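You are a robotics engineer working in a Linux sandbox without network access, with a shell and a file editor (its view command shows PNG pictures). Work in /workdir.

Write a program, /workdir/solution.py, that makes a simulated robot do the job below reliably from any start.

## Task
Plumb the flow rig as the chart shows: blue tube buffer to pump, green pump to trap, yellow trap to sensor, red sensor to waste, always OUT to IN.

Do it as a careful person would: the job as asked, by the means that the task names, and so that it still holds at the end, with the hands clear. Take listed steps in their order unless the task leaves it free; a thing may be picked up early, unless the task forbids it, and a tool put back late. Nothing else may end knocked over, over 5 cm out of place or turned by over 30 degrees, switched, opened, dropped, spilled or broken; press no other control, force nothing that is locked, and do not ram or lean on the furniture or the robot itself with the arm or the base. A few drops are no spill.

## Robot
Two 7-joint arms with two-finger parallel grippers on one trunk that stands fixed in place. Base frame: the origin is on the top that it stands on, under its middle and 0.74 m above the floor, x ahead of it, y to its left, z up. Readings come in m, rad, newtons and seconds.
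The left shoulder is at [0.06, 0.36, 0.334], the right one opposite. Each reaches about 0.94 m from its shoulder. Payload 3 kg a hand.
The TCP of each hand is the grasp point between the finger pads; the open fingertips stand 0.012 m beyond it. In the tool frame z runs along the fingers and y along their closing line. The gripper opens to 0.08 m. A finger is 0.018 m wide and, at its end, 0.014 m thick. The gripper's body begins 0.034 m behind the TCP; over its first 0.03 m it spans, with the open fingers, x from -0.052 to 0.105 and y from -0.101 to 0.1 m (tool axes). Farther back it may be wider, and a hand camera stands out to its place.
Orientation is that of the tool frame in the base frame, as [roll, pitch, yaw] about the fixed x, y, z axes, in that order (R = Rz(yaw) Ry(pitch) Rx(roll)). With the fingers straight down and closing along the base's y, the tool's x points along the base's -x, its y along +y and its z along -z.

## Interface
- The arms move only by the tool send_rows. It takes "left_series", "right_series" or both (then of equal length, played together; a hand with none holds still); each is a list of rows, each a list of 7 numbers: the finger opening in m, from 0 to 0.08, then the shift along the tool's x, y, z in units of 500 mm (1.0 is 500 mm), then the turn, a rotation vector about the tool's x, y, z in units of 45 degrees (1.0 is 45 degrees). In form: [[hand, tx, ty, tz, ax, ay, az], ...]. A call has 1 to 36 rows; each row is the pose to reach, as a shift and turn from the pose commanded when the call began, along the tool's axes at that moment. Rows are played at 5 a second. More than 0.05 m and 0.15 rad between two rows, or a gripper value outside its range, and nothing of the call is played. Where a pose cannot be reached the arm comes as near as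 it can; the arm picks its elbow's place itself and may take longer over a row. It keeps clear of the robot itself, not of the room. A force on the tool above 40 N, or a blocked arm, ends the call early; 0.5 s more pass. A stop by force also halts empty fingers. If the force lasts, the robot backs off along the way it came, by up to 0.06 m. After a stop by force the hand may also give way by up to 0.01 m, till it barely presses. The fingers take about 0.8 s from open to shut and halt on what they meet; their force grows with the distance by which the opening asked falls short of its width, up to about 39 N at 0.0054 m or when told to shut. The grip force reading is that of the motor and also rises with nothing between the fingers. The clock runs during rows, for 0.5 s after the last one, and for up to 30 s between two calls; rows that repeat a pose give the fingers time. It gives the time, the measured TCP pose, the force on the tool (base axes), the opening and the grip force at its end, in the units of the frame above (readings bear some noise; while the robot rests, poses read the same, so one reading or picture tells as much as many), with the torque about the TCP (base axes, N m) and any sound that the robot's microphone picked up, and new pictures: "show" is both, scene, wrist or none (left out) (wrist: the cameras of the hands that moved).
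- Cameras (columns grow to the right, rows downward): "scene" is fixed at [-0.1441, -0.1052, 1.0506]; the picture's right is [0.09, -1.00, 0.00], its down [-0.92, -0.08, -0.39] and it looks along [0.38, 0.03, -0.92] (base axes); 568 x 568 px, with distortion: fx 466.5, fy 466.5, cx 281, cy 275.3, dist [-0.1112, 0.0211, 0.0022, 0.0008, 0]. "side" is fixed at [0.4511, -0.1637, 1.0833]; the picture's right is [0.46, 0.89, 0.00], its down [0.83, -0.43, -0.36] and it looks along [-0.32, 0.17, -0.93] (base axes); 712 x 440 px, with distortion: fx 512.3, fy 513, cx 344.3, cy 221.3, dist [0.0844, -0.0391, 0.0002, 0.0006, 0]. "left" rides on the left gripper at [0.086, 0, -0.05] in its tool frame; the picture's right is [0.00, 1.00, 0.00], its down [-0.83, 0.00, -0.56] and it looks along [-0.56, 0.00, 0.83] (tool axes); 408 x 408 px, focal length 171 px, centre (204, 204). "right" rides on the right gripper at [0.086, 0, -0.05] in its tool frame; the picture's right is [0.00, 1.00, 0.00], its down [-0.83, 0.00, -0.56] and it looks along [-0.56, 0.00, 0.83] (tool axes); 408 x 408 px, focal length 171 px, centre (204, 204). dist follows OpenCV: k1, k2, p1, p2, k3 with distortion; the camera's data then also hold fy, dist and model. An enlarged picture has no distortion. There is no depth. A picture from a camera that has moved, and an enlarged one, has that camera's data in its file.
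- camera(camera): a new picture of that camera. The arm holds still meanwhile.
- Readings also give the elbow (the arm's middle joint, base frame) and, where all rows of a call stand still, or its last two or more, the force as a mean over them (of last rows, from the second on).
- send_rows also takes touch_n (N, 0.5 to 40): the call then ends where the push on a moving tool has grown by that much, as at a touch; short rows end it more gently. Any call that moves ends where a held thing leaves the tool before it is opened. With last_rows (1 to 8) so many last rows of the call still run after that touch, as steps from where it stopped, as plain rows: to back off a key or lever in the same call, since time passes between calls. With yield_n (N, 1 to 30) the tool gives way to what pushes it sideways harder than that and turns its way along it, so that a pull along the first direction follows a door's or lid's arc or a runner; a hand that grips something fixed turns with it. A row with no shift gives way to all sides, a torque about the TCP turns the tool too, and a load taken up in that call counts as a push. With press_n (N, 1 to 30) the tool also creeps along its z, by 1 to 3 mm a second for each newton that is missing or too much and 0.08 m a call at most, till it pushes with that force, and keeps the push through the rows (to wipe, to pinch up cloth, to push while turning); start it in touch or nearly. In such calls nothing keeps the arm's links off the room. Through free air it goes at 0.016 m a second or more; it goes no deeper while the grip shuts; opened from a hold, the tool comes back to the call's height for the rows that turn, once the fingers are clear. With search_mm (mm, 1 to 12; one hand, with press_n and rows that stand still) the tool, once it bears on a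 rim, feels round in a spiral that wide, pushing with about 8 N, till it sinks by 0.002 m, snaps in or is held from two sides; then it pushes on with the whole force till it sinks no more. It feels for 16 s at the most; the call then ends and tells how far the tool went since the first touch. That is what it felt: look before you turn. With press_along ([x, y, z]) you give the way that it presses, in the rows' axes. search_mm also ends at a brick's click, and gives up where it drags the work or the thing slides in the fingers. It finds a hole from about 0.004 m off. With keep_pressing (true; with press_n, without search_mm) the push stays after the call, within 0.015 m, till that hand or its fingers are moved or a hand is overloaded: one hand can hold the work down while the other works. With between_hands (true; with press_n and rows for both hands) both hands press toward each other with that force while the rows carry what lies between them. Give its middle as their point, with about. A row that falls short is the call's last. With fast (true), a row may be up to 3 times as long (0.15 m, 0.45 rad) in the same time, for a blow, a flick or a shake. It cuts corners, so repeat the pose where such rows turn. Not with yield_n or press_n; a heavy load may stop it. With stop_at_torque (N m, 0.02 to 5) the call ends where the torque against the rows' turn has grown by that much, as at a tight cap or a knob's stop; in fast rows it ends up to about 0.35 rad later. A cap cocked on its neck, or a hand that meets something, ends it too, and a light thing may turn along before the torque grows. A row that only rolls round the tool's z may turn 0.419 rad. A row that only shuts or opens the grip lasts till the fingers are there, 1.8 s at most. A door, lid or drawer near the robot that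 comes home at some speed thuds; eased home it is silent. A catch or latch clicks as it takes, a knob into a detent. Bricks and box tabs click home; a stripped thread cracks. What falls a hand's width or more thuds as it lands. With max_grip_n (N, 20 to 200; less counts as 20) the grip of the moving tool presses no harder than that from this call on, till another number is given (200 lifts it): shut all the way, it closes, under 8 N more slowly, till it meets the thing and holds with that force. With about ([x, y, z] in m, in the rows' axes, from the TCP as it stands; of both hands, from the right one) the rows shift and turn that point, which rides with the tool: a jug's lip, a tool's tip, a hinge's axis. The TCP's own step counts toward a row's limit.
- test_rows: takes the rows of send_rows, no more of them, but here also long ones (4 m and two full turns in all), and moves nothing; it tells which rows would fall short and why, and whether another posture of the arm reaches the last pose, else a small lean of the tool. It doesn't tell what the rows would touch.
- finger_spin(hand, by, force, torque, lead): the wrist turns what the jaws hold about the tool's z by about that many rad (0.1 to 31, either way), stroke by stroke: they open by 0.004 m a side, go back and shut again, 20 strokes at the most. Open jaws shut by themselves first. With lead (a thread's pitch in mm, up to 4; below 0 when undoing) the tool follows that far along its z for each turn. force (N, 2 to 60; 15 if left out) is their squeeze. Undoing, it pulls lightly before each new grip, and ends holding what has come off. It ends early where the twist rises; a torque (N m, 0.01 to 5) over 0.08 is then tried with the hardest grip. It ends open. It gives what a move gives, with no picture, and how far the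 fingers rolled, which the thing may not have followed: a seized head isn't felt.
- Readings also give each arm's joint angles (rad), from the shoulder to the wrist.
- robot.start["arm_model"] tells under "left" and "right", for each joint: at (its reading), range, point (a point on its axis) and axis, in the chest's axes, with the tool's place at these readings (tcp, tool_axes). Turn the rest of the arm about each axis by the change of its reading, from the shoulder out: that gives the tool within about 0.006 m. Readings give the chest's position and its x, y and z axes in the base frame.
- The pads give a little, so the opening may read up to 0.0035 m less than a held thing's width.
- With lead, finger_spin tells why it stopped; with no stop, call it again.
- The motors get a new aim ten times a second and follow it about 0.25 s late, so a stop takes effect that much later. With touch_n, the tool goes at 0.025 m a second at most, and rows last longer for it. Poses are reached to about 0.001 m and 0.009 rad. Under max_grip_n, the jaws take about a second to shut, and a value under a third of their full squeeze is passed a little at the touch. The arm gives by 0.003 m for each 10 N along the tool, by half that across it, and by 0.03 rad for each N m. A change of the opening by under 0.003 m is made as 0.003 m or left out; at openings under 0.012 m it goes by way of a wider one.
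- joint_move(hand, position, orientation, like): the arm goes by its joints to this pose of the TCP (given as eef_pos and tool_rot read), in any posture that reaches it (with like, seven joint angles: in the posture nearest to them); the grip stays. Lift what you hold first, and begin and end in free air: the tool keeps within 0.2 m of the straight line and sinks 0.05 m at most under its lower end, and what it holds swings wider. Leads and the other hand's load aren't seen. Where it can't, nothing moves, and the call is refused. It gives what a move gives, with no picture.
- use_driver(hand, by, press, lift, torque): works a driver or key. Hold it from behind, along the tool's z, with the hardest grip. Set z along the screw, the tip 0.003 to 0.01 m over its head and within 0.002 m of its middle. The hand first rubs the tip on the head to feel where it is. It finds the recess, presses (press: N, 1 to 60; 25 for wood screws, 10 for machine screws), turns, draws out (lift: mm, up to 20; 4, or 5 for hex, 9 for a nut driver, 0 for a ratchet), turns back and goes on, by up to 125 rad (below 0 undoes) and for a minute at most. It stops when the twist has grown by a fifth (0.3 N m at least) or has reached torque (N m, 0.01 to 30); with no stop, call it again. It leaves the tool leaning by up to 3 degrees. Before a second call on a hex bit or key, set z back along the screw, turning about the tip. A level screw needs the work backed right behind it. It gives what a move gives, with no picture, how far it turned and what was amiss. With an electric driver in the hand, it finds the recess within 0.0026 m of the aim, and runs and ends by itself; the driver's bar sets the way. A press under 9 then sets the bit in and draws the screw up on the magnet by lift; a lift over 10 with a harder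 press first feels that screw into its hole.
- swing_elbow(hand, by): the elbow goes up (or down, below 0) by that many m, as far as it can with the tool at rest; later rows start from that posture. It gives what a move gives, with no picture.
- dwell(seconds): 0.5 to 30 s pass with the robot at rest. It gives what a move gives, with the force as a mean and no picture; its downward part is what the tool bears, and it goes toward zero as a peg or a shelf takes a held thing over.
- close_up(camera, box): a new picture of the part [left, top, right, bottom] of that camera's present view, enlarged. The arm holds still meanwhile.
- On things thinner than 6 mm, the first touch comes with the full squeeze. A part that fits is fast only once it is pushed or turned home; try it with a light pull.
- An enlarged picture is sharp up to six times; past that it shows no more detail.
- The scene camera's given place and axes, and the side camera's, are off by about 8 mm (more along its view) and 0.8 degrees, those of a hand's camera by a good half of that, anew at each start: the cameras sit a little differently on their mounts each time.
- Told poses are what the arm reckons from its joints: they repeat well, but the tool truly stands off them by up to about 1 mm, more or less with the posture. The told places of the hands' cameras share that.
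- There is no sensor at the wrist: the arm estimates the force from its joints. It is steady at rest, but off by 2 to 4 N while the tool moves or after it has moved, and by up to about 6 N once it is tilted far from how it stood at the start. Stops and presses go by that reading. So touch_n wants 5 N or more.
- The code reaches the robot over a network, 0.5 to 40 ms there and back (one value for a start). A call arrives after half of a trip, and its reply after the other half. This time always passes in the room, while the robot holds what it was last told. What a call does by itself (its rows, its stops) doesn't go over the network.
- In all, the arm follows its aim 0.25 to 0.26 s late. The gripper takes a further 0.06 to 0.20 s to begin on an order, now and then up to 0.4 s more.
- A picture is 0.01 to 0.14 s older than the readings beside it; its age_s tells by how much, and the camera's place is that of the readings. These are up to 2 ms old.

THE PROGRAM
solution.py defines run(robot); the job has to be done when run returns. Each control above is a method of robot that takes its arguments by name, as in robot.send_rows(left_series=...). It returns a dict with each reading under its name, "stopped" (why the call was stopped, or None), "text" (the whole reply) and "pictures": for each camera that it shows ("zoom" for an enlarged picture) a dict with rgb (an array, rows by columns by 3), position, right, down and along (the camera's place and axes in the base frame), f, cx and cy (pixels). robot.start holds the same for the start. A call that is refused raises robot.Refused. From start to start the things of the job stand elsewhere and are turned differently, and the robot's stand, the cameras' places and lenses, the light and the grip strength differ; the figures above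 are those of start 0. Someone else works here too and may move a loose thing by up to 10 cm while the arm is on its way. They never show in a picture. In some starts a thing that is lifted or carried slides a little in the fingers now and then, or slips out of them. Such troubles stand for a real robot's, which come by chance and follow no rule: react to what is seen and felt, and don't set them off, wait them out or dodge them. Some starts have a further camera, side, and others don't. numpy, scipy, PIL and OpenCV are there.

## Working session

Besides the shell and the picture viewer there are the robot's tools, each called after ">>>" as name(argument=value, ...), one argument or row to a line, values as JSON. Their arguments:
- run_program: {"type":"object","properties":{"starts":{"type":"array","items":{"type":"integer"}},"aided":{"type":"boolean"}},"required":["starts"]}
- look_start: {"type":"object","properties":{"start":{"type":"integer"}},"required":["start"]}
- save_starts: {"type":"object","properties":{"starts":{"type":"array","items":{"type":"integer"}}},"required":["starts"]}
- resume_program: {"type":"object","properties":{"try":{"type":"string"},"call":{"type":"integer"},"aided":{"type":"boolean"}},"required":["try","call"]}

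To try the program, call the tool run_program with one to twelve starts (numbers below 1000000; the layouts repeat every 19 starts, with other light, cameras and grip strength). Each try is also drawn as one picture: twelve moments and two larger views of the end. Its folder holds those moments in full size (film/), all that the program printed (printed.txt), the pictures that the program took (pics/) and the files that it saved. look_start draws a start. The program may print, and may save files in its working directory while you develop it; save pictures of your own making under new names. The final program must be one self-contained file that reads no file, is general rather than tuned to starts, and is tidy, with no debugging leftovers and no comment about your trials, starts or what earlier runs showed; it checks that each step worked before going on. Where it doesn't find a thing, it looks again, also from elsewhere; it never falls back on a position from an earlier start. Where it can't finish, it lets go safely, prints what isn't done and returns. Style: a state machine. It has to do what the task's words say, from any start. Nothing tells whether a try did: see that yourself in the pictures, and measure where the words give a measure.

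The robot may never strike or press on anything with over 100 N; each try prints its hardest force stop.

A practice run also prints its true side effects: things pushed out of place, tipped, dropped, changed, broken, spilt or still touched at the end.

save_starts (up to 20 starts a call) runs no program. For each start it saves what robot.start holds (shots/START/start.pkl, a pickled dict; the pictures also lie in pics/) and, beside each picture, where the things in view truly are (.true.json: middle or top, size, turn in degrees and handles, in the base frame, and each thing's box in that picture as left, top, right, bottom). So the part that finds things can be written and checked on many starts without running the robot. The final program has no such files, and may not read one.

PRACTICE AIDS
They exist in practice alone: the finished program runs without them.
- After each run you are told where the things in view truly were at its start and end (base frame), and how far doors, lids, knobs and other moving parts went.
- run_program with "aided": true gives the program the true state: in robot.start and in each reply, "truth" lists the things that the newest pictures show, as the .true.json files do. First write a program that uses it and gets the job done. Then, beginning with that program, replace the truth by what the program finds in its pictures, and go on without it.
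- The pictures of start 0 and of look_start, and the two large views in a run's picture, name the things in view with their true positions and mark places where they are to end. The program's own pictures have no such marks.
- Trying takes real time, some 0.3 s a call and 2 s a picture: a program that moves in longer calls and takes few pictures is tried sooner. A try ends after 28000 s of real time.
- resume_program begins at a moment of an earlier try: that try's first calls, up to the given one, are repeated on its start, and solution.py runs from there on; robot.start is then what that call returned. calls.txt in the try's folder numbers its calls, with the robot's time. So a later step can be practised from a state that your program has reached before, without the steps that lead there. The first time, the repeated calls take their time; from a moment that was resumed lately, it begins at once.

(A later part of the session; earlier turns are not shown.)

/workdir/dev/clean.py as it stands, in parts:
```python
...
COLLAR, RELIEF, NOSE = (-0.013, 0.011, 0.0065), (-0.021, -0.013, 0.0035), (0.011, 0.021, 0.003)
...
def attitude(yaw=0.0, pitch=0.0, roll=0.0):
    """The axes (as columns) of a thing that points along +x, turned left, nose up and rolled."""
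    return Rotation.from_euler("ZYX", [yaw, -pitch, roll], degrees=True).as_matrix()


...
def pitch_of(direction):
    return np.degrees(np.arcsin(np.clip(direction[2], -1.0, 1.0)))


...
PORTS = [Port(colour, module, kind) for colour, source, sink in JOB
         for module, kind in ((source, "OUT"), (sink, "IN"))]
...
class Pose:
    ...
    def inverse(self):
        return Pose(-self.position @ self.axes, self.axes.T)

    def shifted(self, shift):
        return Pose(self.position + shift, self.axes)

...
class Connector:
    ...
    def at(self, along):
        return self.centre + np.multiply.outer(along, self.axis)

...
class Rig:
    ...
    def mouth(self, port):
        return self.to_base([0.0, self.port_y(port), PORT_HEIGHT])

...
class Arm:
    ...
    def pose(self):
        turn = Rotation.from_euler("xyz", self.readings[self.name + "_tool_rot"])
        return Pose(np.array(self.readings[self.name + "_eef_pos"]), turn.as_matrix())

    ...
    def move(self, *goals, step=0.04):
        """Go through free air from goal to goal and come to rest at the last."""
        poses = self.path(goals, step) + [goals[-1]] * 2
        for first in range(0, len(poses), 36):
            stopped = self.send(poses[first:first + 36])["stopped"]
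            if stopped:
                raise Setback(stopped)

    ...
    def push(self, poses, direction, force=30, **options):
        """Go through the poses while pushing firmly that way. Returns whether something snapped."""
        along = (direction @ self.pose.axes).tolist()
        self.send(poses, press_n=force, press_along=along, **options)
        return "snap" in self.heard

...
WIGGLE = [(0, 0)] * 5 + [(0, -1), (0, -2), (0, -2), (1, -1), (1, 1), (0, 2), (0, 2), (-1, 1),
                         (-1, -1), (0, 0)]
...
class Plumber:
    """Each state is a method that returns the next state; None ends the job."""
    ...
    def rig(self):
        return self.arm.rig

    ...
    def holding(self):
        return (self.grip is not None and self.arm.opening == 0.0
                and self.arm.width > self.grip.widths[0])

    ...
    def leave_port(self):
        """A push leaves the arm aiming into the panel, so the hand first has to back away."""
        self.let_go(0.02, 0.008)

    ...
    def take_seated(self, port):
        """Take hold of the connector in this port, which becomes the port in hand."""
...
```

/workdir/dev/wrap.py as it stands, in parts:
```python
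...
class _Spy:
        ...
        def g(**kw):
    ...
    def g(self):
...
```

```bash
cd /workdir && grep -B3 -A8 "found no way" runs/036_start6/dev.txt runs/037_start9/dev.txt -h | sed 's/  */ /g' | cut -c1-200 | head -60
```

```text
 #581 794.5 send l p [0.4889 0.5 0.0369] [87.8 29.9 0.1] F [0.2, 0.4, 0.2] w 0.0118 q [ 0.8 0.7 -0.9 2.6 -0.1 0.1 1.7] ey 0.2329 stops so far: 2
FETCH red tube in WASTE IN left
 #583 798.8 send l p [0.4174 0.4889 0.4394] [90. -0. -0.2] F [0.6, -0.6, -0.6] w 0.0118 q [ 2. 0.7 -2.6 2.3 0.4 1.4 0.9] ey 0.2011 stops so far: 2
 SETBACK it found no way there; nothing moved
RECOVER red tube in WASTE IN left
 #584 816.0 send l ['touch_n'] p [0.418 0.4894 0.0277] [90. -0. -0.2] F [0.1, 0.0, 1.5] w 0.0118 q [ 2.1 -0.4 -2.6 2.7 -1. 0.2 1.9] ey 0.506 stops so far: 2
 #585 817.1 send l p [0.418 0.4895 0.0277] [90. -0. -0.2] F [0.2, 0.0, 1.6] w 0.0247 q [ 2.1 -0.4 -2.6 2.7 -1. 0.2 1.9] ey 0.506 stops so far: 2
 #586 818.5 send l p [0.4333 0.4893 0.0531] [90. -0. -0.2] F [-1.0, 0.7, -1.0] w 0.0247 q [ 2. -0.3 -2.5 2.7 -0.8 0.3 1.8] ey 0.4899 stops so far: 2
SEEK red tube in WASTE IN left
 #588 822.6 send l p [0.4401 0.4602 0.2897] [-0.1 -0. -0.2] F [-1.3, 0.0, -1.8] w 0.08 q [ 2.2 0.5 -2.5 2.6 0.4 1. -0.6] ey 0.247 stops so far: 2
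 #589 827.6 join l p [0.4399 0.4599 0.2899] [-0.2 -0.2 0.1] F [0.7, -0.9, -1.4] w 0.08 q [-0.3 -0.4 -0. 2.6 -0. 0.9 -0.3] ey 0.3471 stops so far: 2
 target [0.44 0.46 0. ]
--
STOW red tube in WASTE IN left
 test no: row 1 (row 1: the arm would meet the robot's body; short by 0.004 m and 0.0 rad; another posture of th
 #93 116.5 send l p [0.2711 0.049 0.3594] [-0.2 -5.2 -0.1] F [-0.7, 1.0, 0.0] w 0.0118 q [-1.1 0.9 2.3 2.5 -0.6 1.4 1.5] ey 0.522 
 SETBACK it found no way there; nothing moved
RECOVER red tube in WASTE IN left
 #94 123.6 send l p [ 0.2408 -0.1998 0.1195] [0.4 9.9 0.1] F [-0.4, -0.3, 1.1] w 0.0118 q [-0.9 -0.7 2.2 2.1 0.6 0.7 0.9] ey 0.129 
 #95 128.2 send l ['touch_n'] p [ 0.2419 -0.2001 0.0326] [ 0.6 10.4 -0.3] F [-1.3, 2.7, 3.4] w 0.0118 q [-1.1 -0.8 2.4 2. 0.7 0.5 0.9] ey 0.0911 stopped in row 20 (left hand): the force on the tool ch
 #96 129.3 send l p [ 0.2419 -0.2001 0.0326] [ 0.6 10.4 -0.3] F [-0.1, 1.3, 1.0] w 0.0248 q [-1.1 -0.8 2.4 2. 0.7 0.5 0.9] ey 0.0911 
 #97 130.7 send l p [ 0.2421 -0.2 0.0622] [ 0.6 10.4 -0.3] F [-0.2, -0.9, 0.2] w 0.0248 q [-1. -0.8 2.3 2.1 0.7 0.6 0.9] ey 0.103 
SEEK red tube in WASTE IN left
 #99 133.5 send l p [ 0.2505 -0.0198 0.2899] [-0.2 -0.3 -0. ] F [-0.9, 1.3, -0.7] w 0.0797 q [ 0.1 -0.5 0.9 2.5 0.5 1. 0.7] ey 0.31 
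 #100 135.8 join l p [ 0.2498 -0.0198 0.2895] [ 0.1 -0.2 -0. ] F [0.7, 0.3, 0.5] w 0.0797 q [ 1.1 -0.3 -0. 2.5 0. 0.9 1.1] ey 0.3778 
```

>>> run_program(
  starts=[2012,2013,2014,2015,2016,2017,2018,2025,2032,2044,2051,2036],
  aided=true,
)

```text
start 2012: the program ran to its end; ended at 856 s after 531 calls; force stops 0; side effects: none; picture: runs/051_start2012/film.png
truly, at the start (base frame, m): yellow tube middle [0.062, 0.147, 0.003]; yellow connector middle [0.135, 0.224, 0.007], turned -57.0 degrees; yellow connector middle [0.162, 0.182, 0.007], turned -57.0 degrees; red tube middle [0.157, 0.076, 0.003]; red connector middle [0.262, 0.062, 0.007], turned -111.0 degrees; red connector middle [0.244, 0.015, 0.007], turned -111.0 degrees; blue tube middle [0.154, -0.076, 0.003]; blue connector middle [0.25, -0.03, 0.007], turned -78.0 degrees; blue connector middle [0.26, -0.079, 0.007], turned -78.0 degrees; green tube middle [0.076, -0.188, 0.003]; green connector middle [0.162, -0.125, 0.007], turned -67.0 degrees; green connector middle [0.181, -0.171, 0.007], turned -67.0 degrees; plumbing chart middle [0.512, -0.054, 0.133], turned -90.0 degrees
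truly, at the end (base frame, m): yellow tube middle [0.177, 0.002, 0.024]; yellow connector middle [0.269, 0.086, 0.047], turned -90.0 degrees; yellow connector middle [0.269, -0.086, 0.047], turned -90.0 degrees; red tube middle [0.172, -0.184, 0.021]; red connector middle [0.269, -0.138, 0.047], turned -90.0 degrees; red connector middle [0.269, -0.224, 0.047], turned -91.0 degrees; blue tube middle [0.18, 0.125, 0.025]; blue connector middle [0.269, 0.224, 0.047], turned -90.0 degrees; blue connector middle [0.269, 0.026, 0.047], turned -90.0 degrees; green tube middle [0.175, 0.056, 0.025]; green connector middle [0.269, 0.138, 0.047], turned -90.0 degrees; green connector middle [0.269, -0.026, 0.047], turned -90.0 degrees
All four tubes are plugged in.
0:svtP 1:svtP 2:svtP 3:svtLsvtP 4:svtSsvtFLsvtLsvtP 5:svtP 6:svtLsvtPI 7:svtSsvtFP

start 2013: the program ran to its end; ended at 1625 s after 1073 calls; force stops 0; side effects: none; picture: runs/051_start2013/film.png
truly, at the start (base frame, m): yellow tube middle [0.019, 0.139, 0.003]; yellow connector middle [0.117, 0.181, 0.007], turned -80.0 degrees; yellow connector middle [0.125, 0.132, 0.007], turned -80.0 degrees; red tube middle [0.145, 0.04, 0.003]; red connector middle [0.222, 0.113, 0.007], turned -60.0 degrees; red connector middle [0.247, 0.07, 0.007], turned -60.0 degrees; blue tube middle [0.076, -0.116, 0.004]; blue connector middle [0.146, -0.036, 0.006], turned -55.0 degrees; blue connector middle [0.175, -0.077, 0.007], turned -55.0 degrees; green tube middle [0.107, -0.163, 0.004]; green connector middle [0.207, -0.201, 0.007], turned -124.0 degrees; green connector middle [0.179, -0.242, 0.007], turned -124.0 degrees; plumbing chart middle [0.517, -0.01, 0.133], turned -93.0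 degrees
truly, at the end (base frame, m): yellow tube middle [0.176, 0.001, 0.026]; yellow connector middle [0.269, 0.086, 0.047], turned -90.0 degrees; yellow connector middle [0.269, -0.086, 0.047], turned -90.0 degrees; red tube middle [0.171, -0.182, 0.022]; red connector middle [0.269, -0.138, 0.047], turned -91.0 degrees; red connector middle [0.269, -0.224, 0.047], turned -90.0 degrees; blue tube middle [0.18, 0.126, 0.025]; blue connector middle [0.269, 0.224, 0.047], turned -89.0 degrees; blue connector middle [0.269, 0.026, 0.047], turned -90.0 degrees; green tube middle [0.176, 0.052, 0.022]; green connector middle [0.269, 0.138, 0.047], turned -90.0 degrees; green connector middle [0.269, -0.026, 0.047], turned -90.0 degrees
All four tubes are plugged in.
0:svtLvtP 1:svtLsvtPRI 2:svtLsvtP 3:svtLsvtLsvtLsvtLsvtLsvtLsvtLsvtLsvtsvtLsvtLsvtLsvtLsvtLsvtLsvtLsvtLsvtLsvtP 4:svtSsvtFP 5:svtP 6:svtLsvtPI 7:svtSsvtFP

start 2014: the program ran to its end; ended at 642 s after 427 calls; force stops 0; side effects: none; picture: runs/051_start2014/film.png
truly, at the start (base frame, m): yellow tube middle [0.149, 0.188, 0.003]; yellow connector middle [0.249, 0.223, 0.007], turned -84.0 degrees; yellow connector middle [0.254, 0.173, 0.007], turned -84.0 degrees; red tube middle [0.149, 0.017, 0.003]; red connector middle [0.247, 0.064, 0.007], turned -75.0 degrees; red connector middle [0.253, 0.018, 0.007], turned -75.0 degrees; blue tube middle [0.14, -0.062, 0.003]; blue connector middle [0.247, -0.047, 0.007], turned -92.0 degrees; blue connector middle [0.239, -0.093, 0.007], turned -94.0 degrees; green tube middle [0.035, -0.101, 0.004]; green connector middle [0.134, -0.059, 0.007], turned -80.0 degrees; green connector middle [0.141, -0.112, 0.007],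 turned -82.0 degrees; plumbing chart middle [0.519, 0.045, 0.133], turned -86.0 degrees
truly, at the end (base frame, m): yellow tube middle [0.179, 0.006, 0.023]; yellow connector middle [0.269, 0.086, 0.047], turned -90.0 degrees; yellow connector middle [0.269, -0.086, 0.047], turned -90.0 degrees; red tube middle [0.171, -0.183, 0.022]; red connector middle [0.269, -0.138, 0.047], turned -90.0 degrees; red connector middle [0.269, -0.224, 0.047], turned -90.0 degrees; blue tube middle [0.18, 0.124, 0.024]; blue connector middle [0.269, 0.224, 0.047], turned -90.0 degrees; blue connector middle [0.269, 0.026, 0.047], turned -90.0 degrees; green tube middle [0.175, 0.056, 0.025]; green connector middle [0.269, 0.138, 0.047], turned -90.0 degrees; green connector middle [0.269, -0.026, 0.047], turned -90.0 degrees
carry: stopped in row 6 (right hand): the arm was blocked (arm near the robot's body); the commanded pose is now the measured one
All four tubes are plugged in.
0:svtP 1:svtP 2:svtP 3:svt!LsvtP 4:svtSsvtFP 5:svtP 6:svtPI 7:svtSsvtFP

start 2015: the program ran to its end; ended at 848 s after 568 calls; force stops 0; side effects: none; picture: runs/051_start2015/film.png
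truly, at the start (base frame, m): yellow tube middle [0.069, 0.117, 0.004]; yellow connector middle [0.142, 0.193, 0.007], turned -60.0 degrees; yellow connector middle [0.17, 0.155, 0.007], turned -57.0 degrees; red tube middle [0.132, 0.077, 0.003]; red connector middle [0.232, 0.041, 0.007], turned -123.0 degrees; red connector middle [0.204, -0.001, 0.007], turned -123.0 degrees; blue tube middle [0.156, -0.051, 0.003]; blue connector middle [0.26, -0.076, 0.007], turned -117.0 degrees; blue connector middle [0.237, -0.121, 0.007], turned -117.0 degrees; green tube middle [0.113, -0.227, 0.003]; green connector middle [0.216, -0.199, 0.007], turned -88.0 degrees; green connector middle [0.217, -0.249, 0.007], turned -88.0 degrees; plumbing chart middle [0.517, -0.031, 0.133], turned -88.0 degrees
truly, at the end (base frame, m): yellow tube middle [0.19, 0.0, 0.036]; yellow connector middle [0.269, 0.086, 0.047], turned 91.0 degrees; yellow connector middle [0.269, -0.086, 0.047], turned 91.0 degrees; red tube middle [0.171, -0.183, 0.023]; red connector middle [0.269, -0.138, 0.047], turned -90.0 degrees; red connector middle [0.269, -0.224, 0.047], turned -90.0 degrees; blue tube middle [0.18, 0.126, 0.025]; blue connector middle [0.269, 0.224, 0.047], turned -90.0 degrees; blue connector middle [0.269, 0.026, 0.047], turned -90.0 degrees; green tube middle [0.175, 0.057, 0.025]; green connector middle [0.269, 0.138, 0.047], turned -90.0 degrees; green connector middle [0.269, -0.026, 0.047], turned -90.0 degrees
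All four tubes are plugged in.
0:svtP 1:svtP 2:svtP 3:svtLsvtP 4:svtSsvtFLsvtLsvtP 5:svsvtLvtP 6:svtLvtPI 7:svtSsvtFP

start 2016: the program ran to its end; ended at 718 s after 489 calls; force stops 0; side effects: none; picture: runs/051_start2016/film.png
truly, at the start (base frame, m): yellow tube middle [0.024, 0.2, 0.003]; yellow connector middle [0.131, 0.192, 0.007], turned -108.0 degrees; yellow connector middle [0.115, 0.145, 0.007], turned -108.0 degrees; red tube middle [0.125, 0.006, 0.005]; red connector middle [0.214, 0.067, 0.007], turned -71.0 degrees; red connector middle [0.231, 0.014, 0.007], turned -70.0 degrees; blue tube middle [0.137, 0.01, 0.004]; blue connector middle [0.238, -0.027, 0.006], turned -124.0 degrees; blue connector middle [0.209, -0.068, 0.006], turned -123.0 degrees; green tube middle [0.059, -0.181, 0.003]; green connector middle [0.162, -0.155, 0.007], turned -90.0 degrees; green connector middle [0.163, -0.205, 0.007], turned -90.0 degrees; plumbing chart middle [0.522, -0.006, 0.133], turned -88.0 degrees
truly, at the end (base frame, m): yellow tube middle [0.176, 0.003, 0.026]; yellow connector middle [0.269, 0.086, 0.047], turned -90.0 degrees; yellow connector middle [0.269, -0.086, 0.047], turned -90.0 degrees; red tube middle [0.171, -0.183, 0.022]; red connector middle [0.269, -0.138, 0.047], turned -90.0 degrees; red connector middle [0.269, -0.224, 0.047], turned -90.0 degrees; blue tube middle [0.18, 0.125, 0.025]; blue connector middle [0.269, 0.224, 0.047], turned -90.0 degrees; blue connector middle [0.269, 0.026, 0.047], turned -90.0 degrees; green tube middle [0.175, 0.056, 0.025]; green connector middle [0.269, 0.138, 0.047], turned -90.0 degrees; green connector middle [0.269, -0.026, 0.047], turned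 -90.0 degrees
All four tubes are plugged in.
0:svtLsvtP 1:svtP 2:svtP 3:svtLsvtP 4:svtSsvtFP 5:svtP 6:svtLsvtPI 7:svtSsvtFP

start 2017: the program ran to its end; ended at 764 s after 652 calls; force stops 0; side effects: none; picture: runs/051_start2017/film.png
truly, at the start (base frame, m): yellow tube middle [0.054, 0.146, 0.005]; yellow connector middle [0.151, 0.167, 0.007], turned -99.0 degrees; yellow connector middle [0.164, 0.122, 0.007], turned -92.0 degrees; red tube middle [0.124, 0.156, 0.003]; red connector middle [0.218, 0.208, 0.007], turned -74.0 degrees; red connector middle [0.23, 0.159, 0.007], turned -75.0 degrees; blue tube middle [0.139, -0.094, 0.003]; blue connector middle [0.225, -0.03, 0.007], turned -67.0 degrees; blue connector middle [0.244, -0.076, 0.007], turned -67.0 degrees; green tube middle [0.085, -0.156, 0.004]; green connector middle [0.17, -0.092, 0.007], turned -67.0 degrees; green connector middle [0.19, -0.138, 0.007], turned -66.0 degrees; plumbing chart middle [0.511, 0.031, 0.133], turned -93.0 degrees
truly, at the end (base frame, m): yellow tube middle [0.176, 0.053, 0.026]; yellow connector middle [0.269, 0.136, 0.047], turned -90.0 degrees; yellow connector middle [0.269, -0.036, 0.047], turned -90.0 degrees; red tube middle [0.171, -0.137, 0.021]; red connector middle [0.269, -0.088, 0.047], turned -90.0 degrees; red connector middle [0.268, -0.174, 0.047], turned -89.0 degrees; blue tube middle [0.18, 0.174, 0.024]; blue connector middle [0.269, 0.273, 0.047], turned -87.0 degrees; blue connector middle [0.269, 0.076, 0.047], turned -90.0 degrees; green tube middle [0.175, 0.106, 0.025]; green connector middle [0.269, 0.188, 0.047], turned -90.0 degrees; green connector middle [0.269, 0.024, 0.047], turned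 -90.0 degrees
stow: stopped in row 6 (right hand): the held thing left the tool; the commanded pose is now the measured one
All four tubes are plugged in.
0:svtPLsvtP 1:svtP 2:svtP 3:svtLsvtP 4:svtS!svtSsvtFP 5:svtP 6:svtLsvtPI 7:svtSsvtFP

start 2018: the program ran to its end; ended at 755 s after 496 calls; force stops 0; side effects: none; picture: runs/051_start2018/film.png
truly, at the start (base frame, m): yellow tube middle [0.156, 0.175, 0.003]; yellow connector middle [0.259, 0.204, 0.007], turned -88.0 degrees; yellow connector middle [0.261, 0.154, 0.007], turned -88.0 degrees; red tube middle [0.122, -0.02, 0.003]; red connector middle [0.193, 0.059, 0.007], turned -55.0 degrees; red connector middle [0.221, 0.018, 0.007], turned -55.0 degrees; blue tube middle [0.071, -0.113, 0.003]; blue connector middle [0.17, -0.073, 0.007], turned -81.0 degrees; blue connector middle [0.177, -0.122, 0.007], turned -81.0 degrees; green tube middle [0.066, -0.188, 0.003]; green connector middle [0.17, -0.166, 0.007], turned -92.0 degrees; green connector middle [0.169, -0.216, 0.007], turned -92.0 degrees; plumbing chart middle [0.52, 0.038, 0.133], turned -90.0 degrees
truly, at the end (base frame, m): yellow tube middle [0.176, 0.0, 0.026]; yellow connector middle [0.269, 0.086, 0.047], turned -90.0 degrees; yellow connector middle [0.269, -0.086, 0.047], turned -90.0 degrees; red tube middle [0.172, -0.184, 0.022]; red connector middle [0.269, -0.138, 0.047], turned -90.0 degrees; red connector middle [0.269, -0.224, 0.047], turned -90.0 degrees; blue tube middle [0.18, 0.126, 0.024]; blue connector middle [0.269, 0.224, 0.047], turned -90.0 degrees; blue connector middle [0.269, 0.026, 0.047], turned -90.0 degrees; green tube middle [0.175, 0.056, 0.025]; green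 connector middle [0.269, 0.138, 0.047], turned -90.0 degrees; green connector middle [0.268, -0.026, 0.047], turned -90.0 degrees
All four tubes are plugged in.
0:svtLvtPPPLsvtP 1:svtP 2:svtP 3:svtLsvtP 4:svtSsvtFP 5:svtP 6:svtPI 7:svtSsvtFP

start 2025: the program ran to its end; ended at 1181 s after 872 calls; force stops 0; side effects: none; picture: runs/051_start2025/film.png
truly, at the start (base frame, m): yellow tube middle [0.096, 0.152, 0.005]; yellow connector middle [0.165, 0.233, 0.007], turned -54.0 degrees; yellow connector middle [0.194, 0.194, 0.007], turned -53.0 degrees; red tube middle [0.105, 0.141, 0.005]; red connector middle [0.204, 0.102, 0.007], turned -126.0 degrees; red connector middle [0.174, 0.059, 0.007], turned -125.0 degrees; blue tube middle [0.058, -0.087, 0.004]; blue connector middle [0.14, -0.018, 0.007], turned -63.0 degrees; blue connector middle [0.162, -0.063, 0.007], turned -63.0 degrees; green tube middle [0.14, -0.117, 0.003]; green connector middle [0.246, -0.13, 0.007], turned -110.0 degrees; green connector middle [0.229, -0.177, 0.007], turned -110.0 degrees; plumbing chart middle [0.508, -0.004, 0.133], turned -91.0 degrees
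truly, at the end (base frame, m): yellow tube middle [0.187, 0.009, 0.034]; yellow connector middle [0.269, 0.086, 0.047], turned 91.0 degrees; yellow connector middle [0.269, -0.086, 0.047], turned -82.0 degrees; red tube middle [0.169, -0.183, 0.026]; red connector middle [0.269, -0.138, 0.047], turned -90.0 degrees; red connector middle [0.269, -0.224, 0.047], turned -90.0 degrees; blue tube middle [0.18, 0.125, 0.025]; blue connector middle [0.269, 0.224, 0.047], turned -90.0 degrees; blue connector middle [0.269, 0.026, 0.047], turned -90.0 degrees; green tube middle [0.175, 0.057, 0.025]; green connector middle [0.269, 0.138, 0.047], turned -90.0 degrees; green connector middle [0.269, -0.026, 0.047], turned -90.0 degrees
lay_out: stopped in row 3 (right hand): the arm was blocked (arm near the robot's body); the commanded pose is now the measured one
carry: the tube is caught
All four tubes are plugged in.
0:svtLvtP 1:svtP 2:svtP 3:svtLsvtP 4:svtSsvtFPUL!svt!svtLsvtP 5:svtLvsvsvssvtPRI 6:svtsvtsvsvsvtLsvtP 7:svsvsvssvtLvtPI

start 2032: the program ran to its end; ended at 882 s after 587 calls; force stops 1, the hardest at 40 N; side effects: none; picture: runs/051_start2032/film.png
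truly, at the start (base frame, m): yellow tube middle [0.019, 0.139, 0.003]; yellow connector middle [0.117, 0.181, 0.007], turned -80.0 degrees; yellow connector middle [0.125, 0.132, 0.007], turned -80.0 degrees; red tube middle [0.145, 0.04, 0.003]; red connector middle [0.222, 0.113, 0.007], turned -60.0 degrees; red connector middle [0.247, 0.07, 0.007], turned -60.0 degrees; blue tube middle [0.076, -0.116, 0.004]; blue connector middle [0.146, -0.036, 0.006], turned -55.0 degrees; blue connector middle [0.175, -0.077, 0.007], turned -55.0 degrees; green tube middle [0.107, -0.163, 0.004]; green connector middle [0.207, -0.201, 0.007], turned -124.0 degrees; green connector middle [0.179, -0.242, 0.007], turned -124.0 degrees; plumbing chart middle [0.517, -0.01, 0.133], turned -93.0 degrees
truly, at the end (base frame, m): yellow tube middle [0.176, 0.002, 0.024]; yellow connector middle [0.269, 0.086, 0.047], turned -89.0 degrees; yellow connector middle [0.269, -0.086, 0.047], turned -90.0 degrees; red tube middle [0.171, -0.182, 0.022]; red connector middle [0.269, -0.138, 0.047], turned -90.0 degrees; red connector middle [0.269, -0.224, 0.047], turned -90.0 degrees; blue tube middle [0.18, 0.121, 0.023]; blue connector middle [0.269, 0.224, 0.047], turned -89.0 degrees; blue connector middle [0.269, 0.026, 0.047], turned -91.0 degrees; green tube middle [0.187, 0.065, 0.035]; green connector middle [0.269, 0.138, 0.047], turned 90.0 degrees; green connector middle [0.269, -0.026, 0.047], turned 89.0 degrees
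take: the tube is caught
All four tubes are plugged in.
0:svtLvtPP 1:svtLsvtPPPLsvtP 2:svsvtP 3:svt!svtLsvtP 4:svtSsvtFP 5:svtP 6:svtPI 7:svtSsvtFP

start 2044: the program ran to its end; ended at 1149 s after 820 calls; force stops 0; side effects: none; picture: runs/051_start2044/film.png
truly, at the start (base frame, m): yellow tube middle [0.096, 0.152, 0.005]; yellow connector middle [0.165, 0.233, 0.007], turned -54.0 degrees; yellow connector middle [0.194, 0.194, 0.007], turned -53.0 degrees; red tube middle [0.105, 0.141, 0.005]; red connector middle [0.204, 0.102, 0.007], turned -126.0 degrees; red connector middle [0.174, 0.059, 0.007], turned -125.0 degrees; blue tube middle [0.058, -0.087, 0.004]; blue connector middle [0.14, -0.018, 0.007], turned -63.0 degrees; blue connector middle [0.162, -0.063, 0.007], turned -63.0 degrees; green tube middle [0.14, -0.117, 0.003]; green connector middle [0.246, -0.13, 0.007], turned -110.0 degrees; green connector middle [0.229, -0.177, 0.007], turned -110.0 degrees; plumbing chart middle [0.508, -0.004, 0.133], turned -91.0 degrees
truly, at the end (base frame, m): yellow tube middle [0.185, 0.017, 0.035]; yellow connector middle [0.269, 0.086, 0.047], turned 89.0 degrees; yellow connector middle [0.269, -0.086, 0.047], turned -84.0 degrees; red tube middle [0.17, -0.189, 0.026]; red connector middle [0.269, -0.138, 0.047], turned -90.0 degrees; red connector middle [0.269, -0.224, 0.047], turned -90.0 degrees; blue tube middle [0.18, 0.126, 0.024]; blue connector middle [0.269, 0.224, 0.047], turned -90.0 degrees; blue connector middle [0.268, 0.026, 0.046], turned -89.0 degrees; green tube middle [0.176, 0.052, 0.023]; green connector middle [0.269, 0.138, 0.047], turned -90.0 degrees; green connector middle [0.269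, -0.026, 0.047], turned -90.0 degrees
All four tubes are plugged in.
0:svtLvtP 1:svtP 2:svtLsvtLsvtP 3:svtLsvtP 4:svtSsvtFLsvtPULsvtP 5:svsvsvssvtP 6:svtLsvtPI 7:svsvsvssvsvsvsvsvsvsvtFLsvtLsvtP

start 2051: the program ran to its end; ended at 896 s after 632 calls; force stops 0; side effects: none; picture: runs/051_start2051/film.png
truly, at the start (base frame, m): yellow tube middle [0.019, 0.139, 0.003]; yellow connector middle [0.117, 0.181, 0.007], turned -80.0 degrees; yellow connector middle [0.125, 0.132, 0.007], turned -80.0 degrees; red tube middle [0.145, 0.04, 0.003]; red connector middle [0.222, 0.113, 0.007], turned -60.0 degrees; red connector middle [0.247, 0.07, 0.007], turned -60.0 degrees; blue tube middle [0.076, -0.116, 0.004]; blue connector middle [0.146, -0.036, 0.006], turned -55.0 degrees; blue connector middle [0.175, -0.077, 0.007], turned -55.0 degrees; green tube middle [0.107, -0.163, 0.004]; green connector middle [0.207, -0.201, 0.007], turned -124.0 degrees; green connector middle [0.179, -0.242, 0.007], turned -124.0 degrees; plumbing chart middle [0.517, -0.01, 0.133], turned -93.0 degrees
truly, at the end (base frame, m): yellow tube middle [0.177, 0.003, 0.024]; yellow connector middle [0.269, 0.086, 0.047], turned -90.0 degrees; yellow connector middle [0.269, -0.086, 0.047], turned -90.0 degrees; red tube middle [0.171, -0.182, 0.022]; red connector middle [0.269, -0.138, 0.047], turned -90.0 degrees; red connector middle [0.269, -0.224, 0.047], turned -90.0 degrees; blue tube middle [0.18, 0.126, 0.024]; blue connector middle [0.269, 0.224, 0.047], turned -90.0 degrees; blue connector middle [0.269, 0.026, 0.047], turned -91.0 degrees; green tube middle [0.189, 0.066, 0.035]; green connector middle [0.269, 0.138, 0.047],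 turned 90.0 degrees; green connector middle [0.269, -0.026, 0.047], turned 89.0 degrees
All four tubes are plugged in.
0:svtLvtP 1:svtP 2:svtP 3:svtLsvtLsvsvsvsvsvsvsvsvtFLsvtP 4:svtSsvtFP 5:svtLsvtP 6:svtPI 7:svtSsvtFP

start 2036: the program ran to its end; ended at 624 s after 471 calls; force stops 0; side effects: none; picture: runs/051_start2036/film.png
truly, at the start (base frame, m): yellow tube middle [0.054, 0.146, 0.005]; yellow connector middle [0.151, 0.167, 0.007], turned -99.0 degrees; yellow connector middle [0.164, 0.122, 0.007], turned -92.0 degrees; red tube middle [0.124, 0.156, 0.003]; red connector middle [0.218, 0.208, 0.007], turned -74.0 degrees; red connector middle [0.23, 0.159, 0.007], turned -75.0 degrees; blue tube middle [0.139, -0.094, 0.003]; blue connector middle [0.225, -0.03, 0.007], turned -67.0 degrees; blue connector middle [0.244, -0.076, 0.007], turned -67.0 degrees; green tube middle [0.085, -0.156, 0.004]; green connector middle [0.17, -0.092, 0.007], turned -67.0 degrees; green connector middle [0.19, -0.138, 0.007], turned -66.0 degrees; plumbing chart middle [0.511, 0.031, 0.133], turned -93.0 degrees
truly, at the end (base frame, m): yellow tube middle [0.176, 0.053, 0.026]; yellow connector middle [0.269, 0.136, 0.047], turned -90.0 degrees; yellow connector middle [0.269, -0.036, 0.047], turned -90.0 degrees; red tube middle [0.171, -0.135, 0.022]; red connector middle [0.269, -0.088, 0.047], turned -90.0 degrees; red connector middle [0.269, -0.174, 0.047], turned -90.0 degrees; blue tube middle [0.18, 0.175, 0.024]; blue connector middle [0.269, 0.273, 0.047], turned -88.0 degrees; blue connector middle [0.269, 0.076, 0.047], turned -90.0 degrees; green tube middle [0.175, 0.106, 0.025]; green connector middle [0.269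, 0.188, 0.047], turned -90.0 degrees; green connector middle [0.269, 0.024, 0.047], turned -90.0 degrees
All four tubes are plugged in.
0:svtP 1:svtP 2:svtP 3:svtLvtP 4:svtSsvtFP 5:svtP 6:svtPI 7:svtSsvtFP
```

```bash
cd /workdir; cat > dev/pr.py <<'E'
import glob,re,sys
for f in sorted(sum([glob.glob(f'runs/{a}*/dev.txt') for a in sys.argv[1:]],[])):
    st='';prev='';g='';held='';show=False;n=ok=0
    for l in open(f):
        if l[0]!=' ': st=l.strip(); first=True
        if l.startswith('  grip'): g=re.findall(r'-?\d+\.?\d*',l)
        if 'held' in l[:12]: held=re.sub(r'array|[ ()]','',l.strip())
        if 'leant' in l: print(f.split('/')[1],st,re.sub(' +',' ',l)[:70],re.search(r'the \w+ [\w ]+ leant[^|]*',l)[0])
        if l.lstrip().startswith('#') and ' p [' in l:
            if st.startswith('PRESS') and 'press_n' in l:
                w=re.search(r'touch: (\[[^]]*\])',l)
                if first and ('snap' not in l or show): print(f.split('/')[1][4:],' '.join(st.split()[4:6]),l.split()[0],'t',g[4],'s',g[6],held,'from',re.sub(' +',' ',prev.split(' p ')[1].split(' F')[0]))
                if 'snap' not in l or show: print('      ->',re.sub(' +',' ',l.split(' p ')[1].split(' q')[0]),round(float(l.split()[1])-float(prev.split()[1]),1),w and w[1],'snap' in l)
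                show='snap' not in l
                first=False
            prev=l
E
python3 dev/pr.py 051
```

```text
start2012 BUFFER OUT #134 t 26. s -0.007 held[-0.1,1.2,-0.4],2true[-1.,0.5,0.5],2 from [0.2473 0.2242 0.0556] [ 0.1 28.2 0.1]
      -> [0.2587 0.2239 0.0558] [ 1.3 27.9 -2.2] F [-9.7, -3.5, 1.7] w 0.0121 17.7 [0.0039, 0.0001, 0.0002] False
      -> [0.2642 0.2241 0.0559] [ 1. 27.2 -1.1] F [-30.7, -8.5, 4.3] w 0.0121 3.6 None True
start2013 BUFFER OUT #156 t 26. s -0.007 held[0.1,0.4,0.8],2true[-0.8,0.5,1.2],2 from [0.2487 0.2243 0.0552] [-0.4 28.2 -0.3]
      -> [0.2581 0.2241 0.0544] [-0.6 28.1 0.3] F [-9.4, -3.4, 4.0] w 0.0119 17.3 [0.0036, 0.0, -0.0005] False
      -> [0.2629 0.2246 0.0551] [ 0.3 27.4 -1.2] F [-31.1, -9.6, 5.1] w 0.0119 3.5 None True
start2015 BUFFER OUT #134 t 30. s -0.007 held[3.,0.,-0.5],-4true[-0.1,0.1,-0.4],-3 from [0.2436 0.2247 0.0551] [-0.3 37.8 0.1]
      -> [0.2573 0.2239 0.0551] [ 0.3 37.6 -0.9] F [-7.5, -1.6, 3.6] w 0.0119 17.5 [0.0045, 0.0, 0.0002] False
      -> [0.2663 0.2239 0.0545] [ 0.7 37. -0.8] F [-30.9, -11.0, 4.2] w 0.012 3.5 None True
start2017 BUFFER OUT #202 t 26. s -0.007 held[-0.,0.4,0.1],2true[0.,-0.2,-0.],2 from [0.2477 0.2711 0.0555] [-5.1 27. 17.4]
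      -> [0.2595 0.2702 0.0555] [-4.1 27.1 15.8] F [-10.6, -0.2, -2.4] w 0.0114 17.5 [0.0042, -0.0001, 0.0002] False
      -> [0.2632 0.2704 0.0555] [-4. 26.5 16.4] F [-29.1, -7.2, -1.3] w 0.0114 3.5 None False
start2017 BUFFER OUT #326 t 26. s -0.007 held[-0.1,0.8,0.2],2true[-0.6,0.,0.3],3 from [0.2459 0.2705 0.0552] [-4.2 26.4 16.9]
      -> [0.2621 0.2705 0.0553] [-3.6 24.1 16.6] F [-5.3, -3.3, -3.2] w 0.0118 4.6 [0.0072, 0.0002, 0.0011] True
start2018 BUFFER OUT #156 t 26. s -0.007 held[0.1,0.4,0.8],2true[0.,0.6,0.8],2 from [0.2477 0.2246 0.0557] [ 0.3 28.1 -0.3]
      -> [0.2594 0.2234 0.0547] [ 0.1 28.2 1.1] F [-7.5, 7.7, -0.5] w 0.0115 17.5 [0.0044, -0.0007, -0.0008] False
      -> [0.2665 0.2236 0.0557] [-0.3 27.6 1.3] F [-32.1, -3.2, 0.2] w 0.0115 3.5 None False
start2018 BUFFER OUT #162 t 26. s -0.007 held[-6.4,0.3,-4.],-4true[-8.6,0.1,-1.6],7 from [0.2486 0.2213 0.0566] [-0.2 37.8 -0.3]
      -> [0.2643 0.2242 0.0524] [ 0.4 36.4 -0.6] F [-2.9, 0.5, 0.3] w 0.0115 7.2 [0.0054, 0.0023, -0.0041] False
      -> [0.2655 0.2236 0.0533] [ 0.7 35.4 -0.5] F [-31.6, -0.9, -10.1] w 0.0115 3.5 None False
start2018 BUFFER OUT #168 t 26. s -0.007 held[-3.,0.1,-0.3],2true[-5.6,-0.6,1.6],10 from [0.2565 0.2238 0.061 ] [ 0.1 32.3 -0.1]
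      -> [0.2663 0.2234 0.0614] [-0.1 29.8 0.5] F [-0.5, 0.8, 0.7] w 0.0115 16.0 [0.0028, -0.0009, 0.0009] False
      -> [0.2665 0.2236 0.0614] [ 0.1 29.2 0.3] F [-29.8, -8.1, 4.0] w 0.0119 3.5 None False
start2018 BUFFER OUT #205 t 26. s -0.007 held[0.1,0.,0.4],2true[-0.,-0.3,0.1],2 from [0.2479 0.2242 0.0558] [-0.2 28.1 0.5]
      -> [0.2666 0.2238 0.0563] [ 0. 24.7 0.2] F [-0.1, -1.1, 1.0] w 0.0115 5.1 [0.0117, 0.0, 0.0009] True
start2025 PUMP OUT #299 t 13. s -0.007 held[3.,-0.5,0.6],6true[0.1,-0.6,1.2],5 from [ 0.2441 -0.0263 0.0545] [-0.3 11.2 -0.3]
      -> [ 0.2582 -0.0263 0.0548] [-0. 10.8 2. ] F [-10.5, 3.3, -1.7] w 0.012 17.9 [0.0044, -0.0003, 0.0006] False
      -> [ 0.2638 -0.0261 0.0549] [ 0.4 10.3 1.2] F [-31.7, 3.7, -0.6] w 0.012 3.5 None True
start2032 BUFFER OUT #156 t 26. s -0.007 held[0.1,0.4,0.8],2true[-0.1,-0.3,0.3],2 from [0.2478 0.225 0.0553] [-0.7 28. 0.4]
      -> [0.2576 0.2246 0.0551] [-0.9 27.8 1.2] F [-10.5, -3.6, 6.2] w 0.0118 17.3 [0.0037, 0.0002, -0.0002] False
      -> [0.261 0.2247 0.0543] [ 0.1 27.5 -0.3] F [-31.3, -7.9, 6.4] w 0.0118 3.6 None False
start2032 BUFFER OUT #162 t 26. s -0.007 held[-0.1,0.8,0.4],6true[-1.7,-0.6,-0.3],6 from [0.2427 0.225 0.0519] [-0.3 28.2 0. ]
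      -> [0.2628 0.225 0.0554] [-0.1 22.9 -0.7] F [-2.3, 3.0, 2.0] w 0.0118 6.5 [0.0088, 0.0, 0.0029] True
start2032 PUMP IN #220 t 30. s -0.011 held[0.,0.4,0.4],2true[-1.3,-0.3,-0.1],3 from [0.2443 0.0262 0.0551] [ 0.2 31.9 0.1]
      -> [0.2558 0.0265 0.0553] [ 1. 31.4 -0.8] F [-9.1, 1.6, 0.4] w 0.0118 17.5 [0.0046, -0.0001, 0.0] False
      -> [0.2633 0.0261 0.0555] [ 1.2 31. -0.5] F [-28.5, 1.4, 2.6] w 0.0118 3.6 None False
start2032 PUMP IN #226 t 30. s -0.011 held[-9.5,0.5,-2.1],10true[-10.4,-0.8,-2.7],9 from [0.2536 0.0271 0.0552] [ 0.4 28.4 -0.3]
      -> [0.267 0.0265 0.0568] [ 0.4 23.2 -0.9] F [-0.7, 0.8, 3.1] w 0.0118 6.1 [0.0057, 0.0001, 0.0013] False
      -> [0.2671 0.0265 0.0569] [ 0.6 22.8 -1.1] F [-28.0, -6.3, 9.9] w 0.0118 3.6 None False
start2032 PUMP IN #232 t 30. s -0.011 held[-0.4,0.4,-2.],-1true[-1.5,-1.,-0.7],7 from [0.2561 0.0271 0.0611] [ 0.1 22.2 -0.3]
      -> [0.2666 0.0265 0.0577] [ 0.4 20.1 -0.5] F [-4.7, 0.1, 1.1] w 0.0118 6.4 [0.0055, -0.0005, -0.0031] False
      -> [0.2675 0.0264 0.0579] [ 0.7 19.2 -0.7] F [-31.5, -1.8, -9.6] w 0.0118 3.5 None False
start2032 PUMP IN #273 t 18. s -0.007 held[2.5,0.8,0.6],12true[0.8,-0.2,0.2],12 from [0.2463 0.0256 0.0569] [-0.1 13.5 0.4]
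      -> [0.2632 0.0267 0.0574] [-0. 10.9 -0.1] F [-2.3, 2.9, 0.6] w 0.0118 4.4 [0.0096, 0.0002, 0.0006] True
```

```bash
cd /workdir && cat > dev/x_cycle.py <<'E'


np.set_printoptions(precision=4, suppress=True, linewidth=200)
VARIANTS = {'s5': (2, dict(search_mm=5), 3), 's35': (2, dict(search_mm=3.5), 3), 'y3': (2, dict(yield_n=3), 12),
            'p0': (0, {}, 12), 'y3_0': (0, dict(yield_n=3), 12), 'p-2': (-2, {}, 12)}
CYCLES = 36
OUT = open('cyc.txt', 'w')
class Cycler(Plumber):
    k = -1; var = 's5'; tag = ''
    def choose_port(self):
        if not (PORTS[0] in self.plugged and PORTS[1] in self.plugged):
            self.var = 's5'; self.tag = ''
            for a in self.arms: a.heard_pop = False
            return Plumber.choose_port(self)
        self.k += 1
        if self.k >= CYCLES: return self.finish
        names = list(VARIANTS)
        self.var = names[self.k % len(names)]
        rnd = self.k // len(names)
        port = PORTS[0 if rnd % 3 < 2 else 1]
        self.spot, self.tilt = [(-0.007, 26), (-0.0105, 28), (-0.007, 13), (-0.007, 26), (-0.007, 22), (-0.0105, 22)][rnd % 6]
        global make_grip
        keep = make_grip
        make_grip = lambda p, c, s, pt, w, y, t, l: keep(p, c, self.spot, c.at(self.spot), w, y, self.tilt, l)
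        self.slope = 0
        try: ok = self.take_seated(port)
        finally: make_grip = keep
        if not ok:
            self.leave_port(); return self.choose_port
        self.plugged.discard(port)
        self.arm.move(self.arm.pose.shifted(-0.025 * self.rig.inward), step=0.005)
        self.arm.heard_pop = False
        self.slope = VARIANTS[self.var][0]
        self.tag = f'{self.var} {port.module} {self.spot} {self.tilt}'
        return self.aim
    slope = 2
    def plug_pose(self, gap, yaw, roll):
        axes = attitude(self.rig.yaw + yaw, (self.slope if self.grip.presses == 0 else (2, 6, -2)[self.grip.presses % 3]), roll)
        tip = self.rig.mouth(self.effort.port) - gap * self.rig.inward
        return Pose(tip - NOSE[1] * axes[:, 0], axes) @ self.grip.held.inverse()
    def press(self):
        arm, port, inward = self.arm, self.effort.port, self.rig.inward
        _, opt, n = VARIANTS[self.var if self.tag else 's5']
        p0, t0 = arm.pose, arm.readings['time_s']
        snapped = first = arm.push([arm.pose] * n, inward, **opt)
        txt = arm.readings['text']
        line = f"{self.tag or 'other - 0 0'} {int(first)} {arm.readings['time_s'] - t0:.1f} {np.round((arm.pose.position - p0.position) * 1000, 1)} {pitch_of(-arm.pose.axes[:, 0]) - pitch_of(-p0.axes[:, 0]):.1f} {arm.readings[arm.name + '_contact_force']} {'LEANT' * ('leant' in txt)} {'40N' * ('passed its limit' in txt)}"
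        if not snapped and self.holding():
            off_line = ((arm.pose.position - p0.position) @ self.rig.axes)[1:]
            shifts = (0.001 * np.array(WIGGLE) - off_line) @ self.rig.axes[:, 1:].T
            snapped = arm.push([arm.pose.shifted(shift) for shift in shifts], inward)
            line += f" wiggle {int(snapped)} {'LEANT' * ('leant' in arm.readings['text'])}"
        print(line, file=OUT, flush=True)
        self.tag = ''; self.slope = 2
        if snapped:
            self.plugged.add(port)
            self.leave_port()
            return self.choose_port
        self.grip.presses += 1
        arm.move(arm.pose.shifted(-0.02 * inward), step=0.005)
        return self.aim
def run(robot):
    Cycler(robot).run()
E
cat dev/clean.py dev/x_cycle.py > solution.py; python3 -m py_compile solution.py
```

```text
(no output)
```

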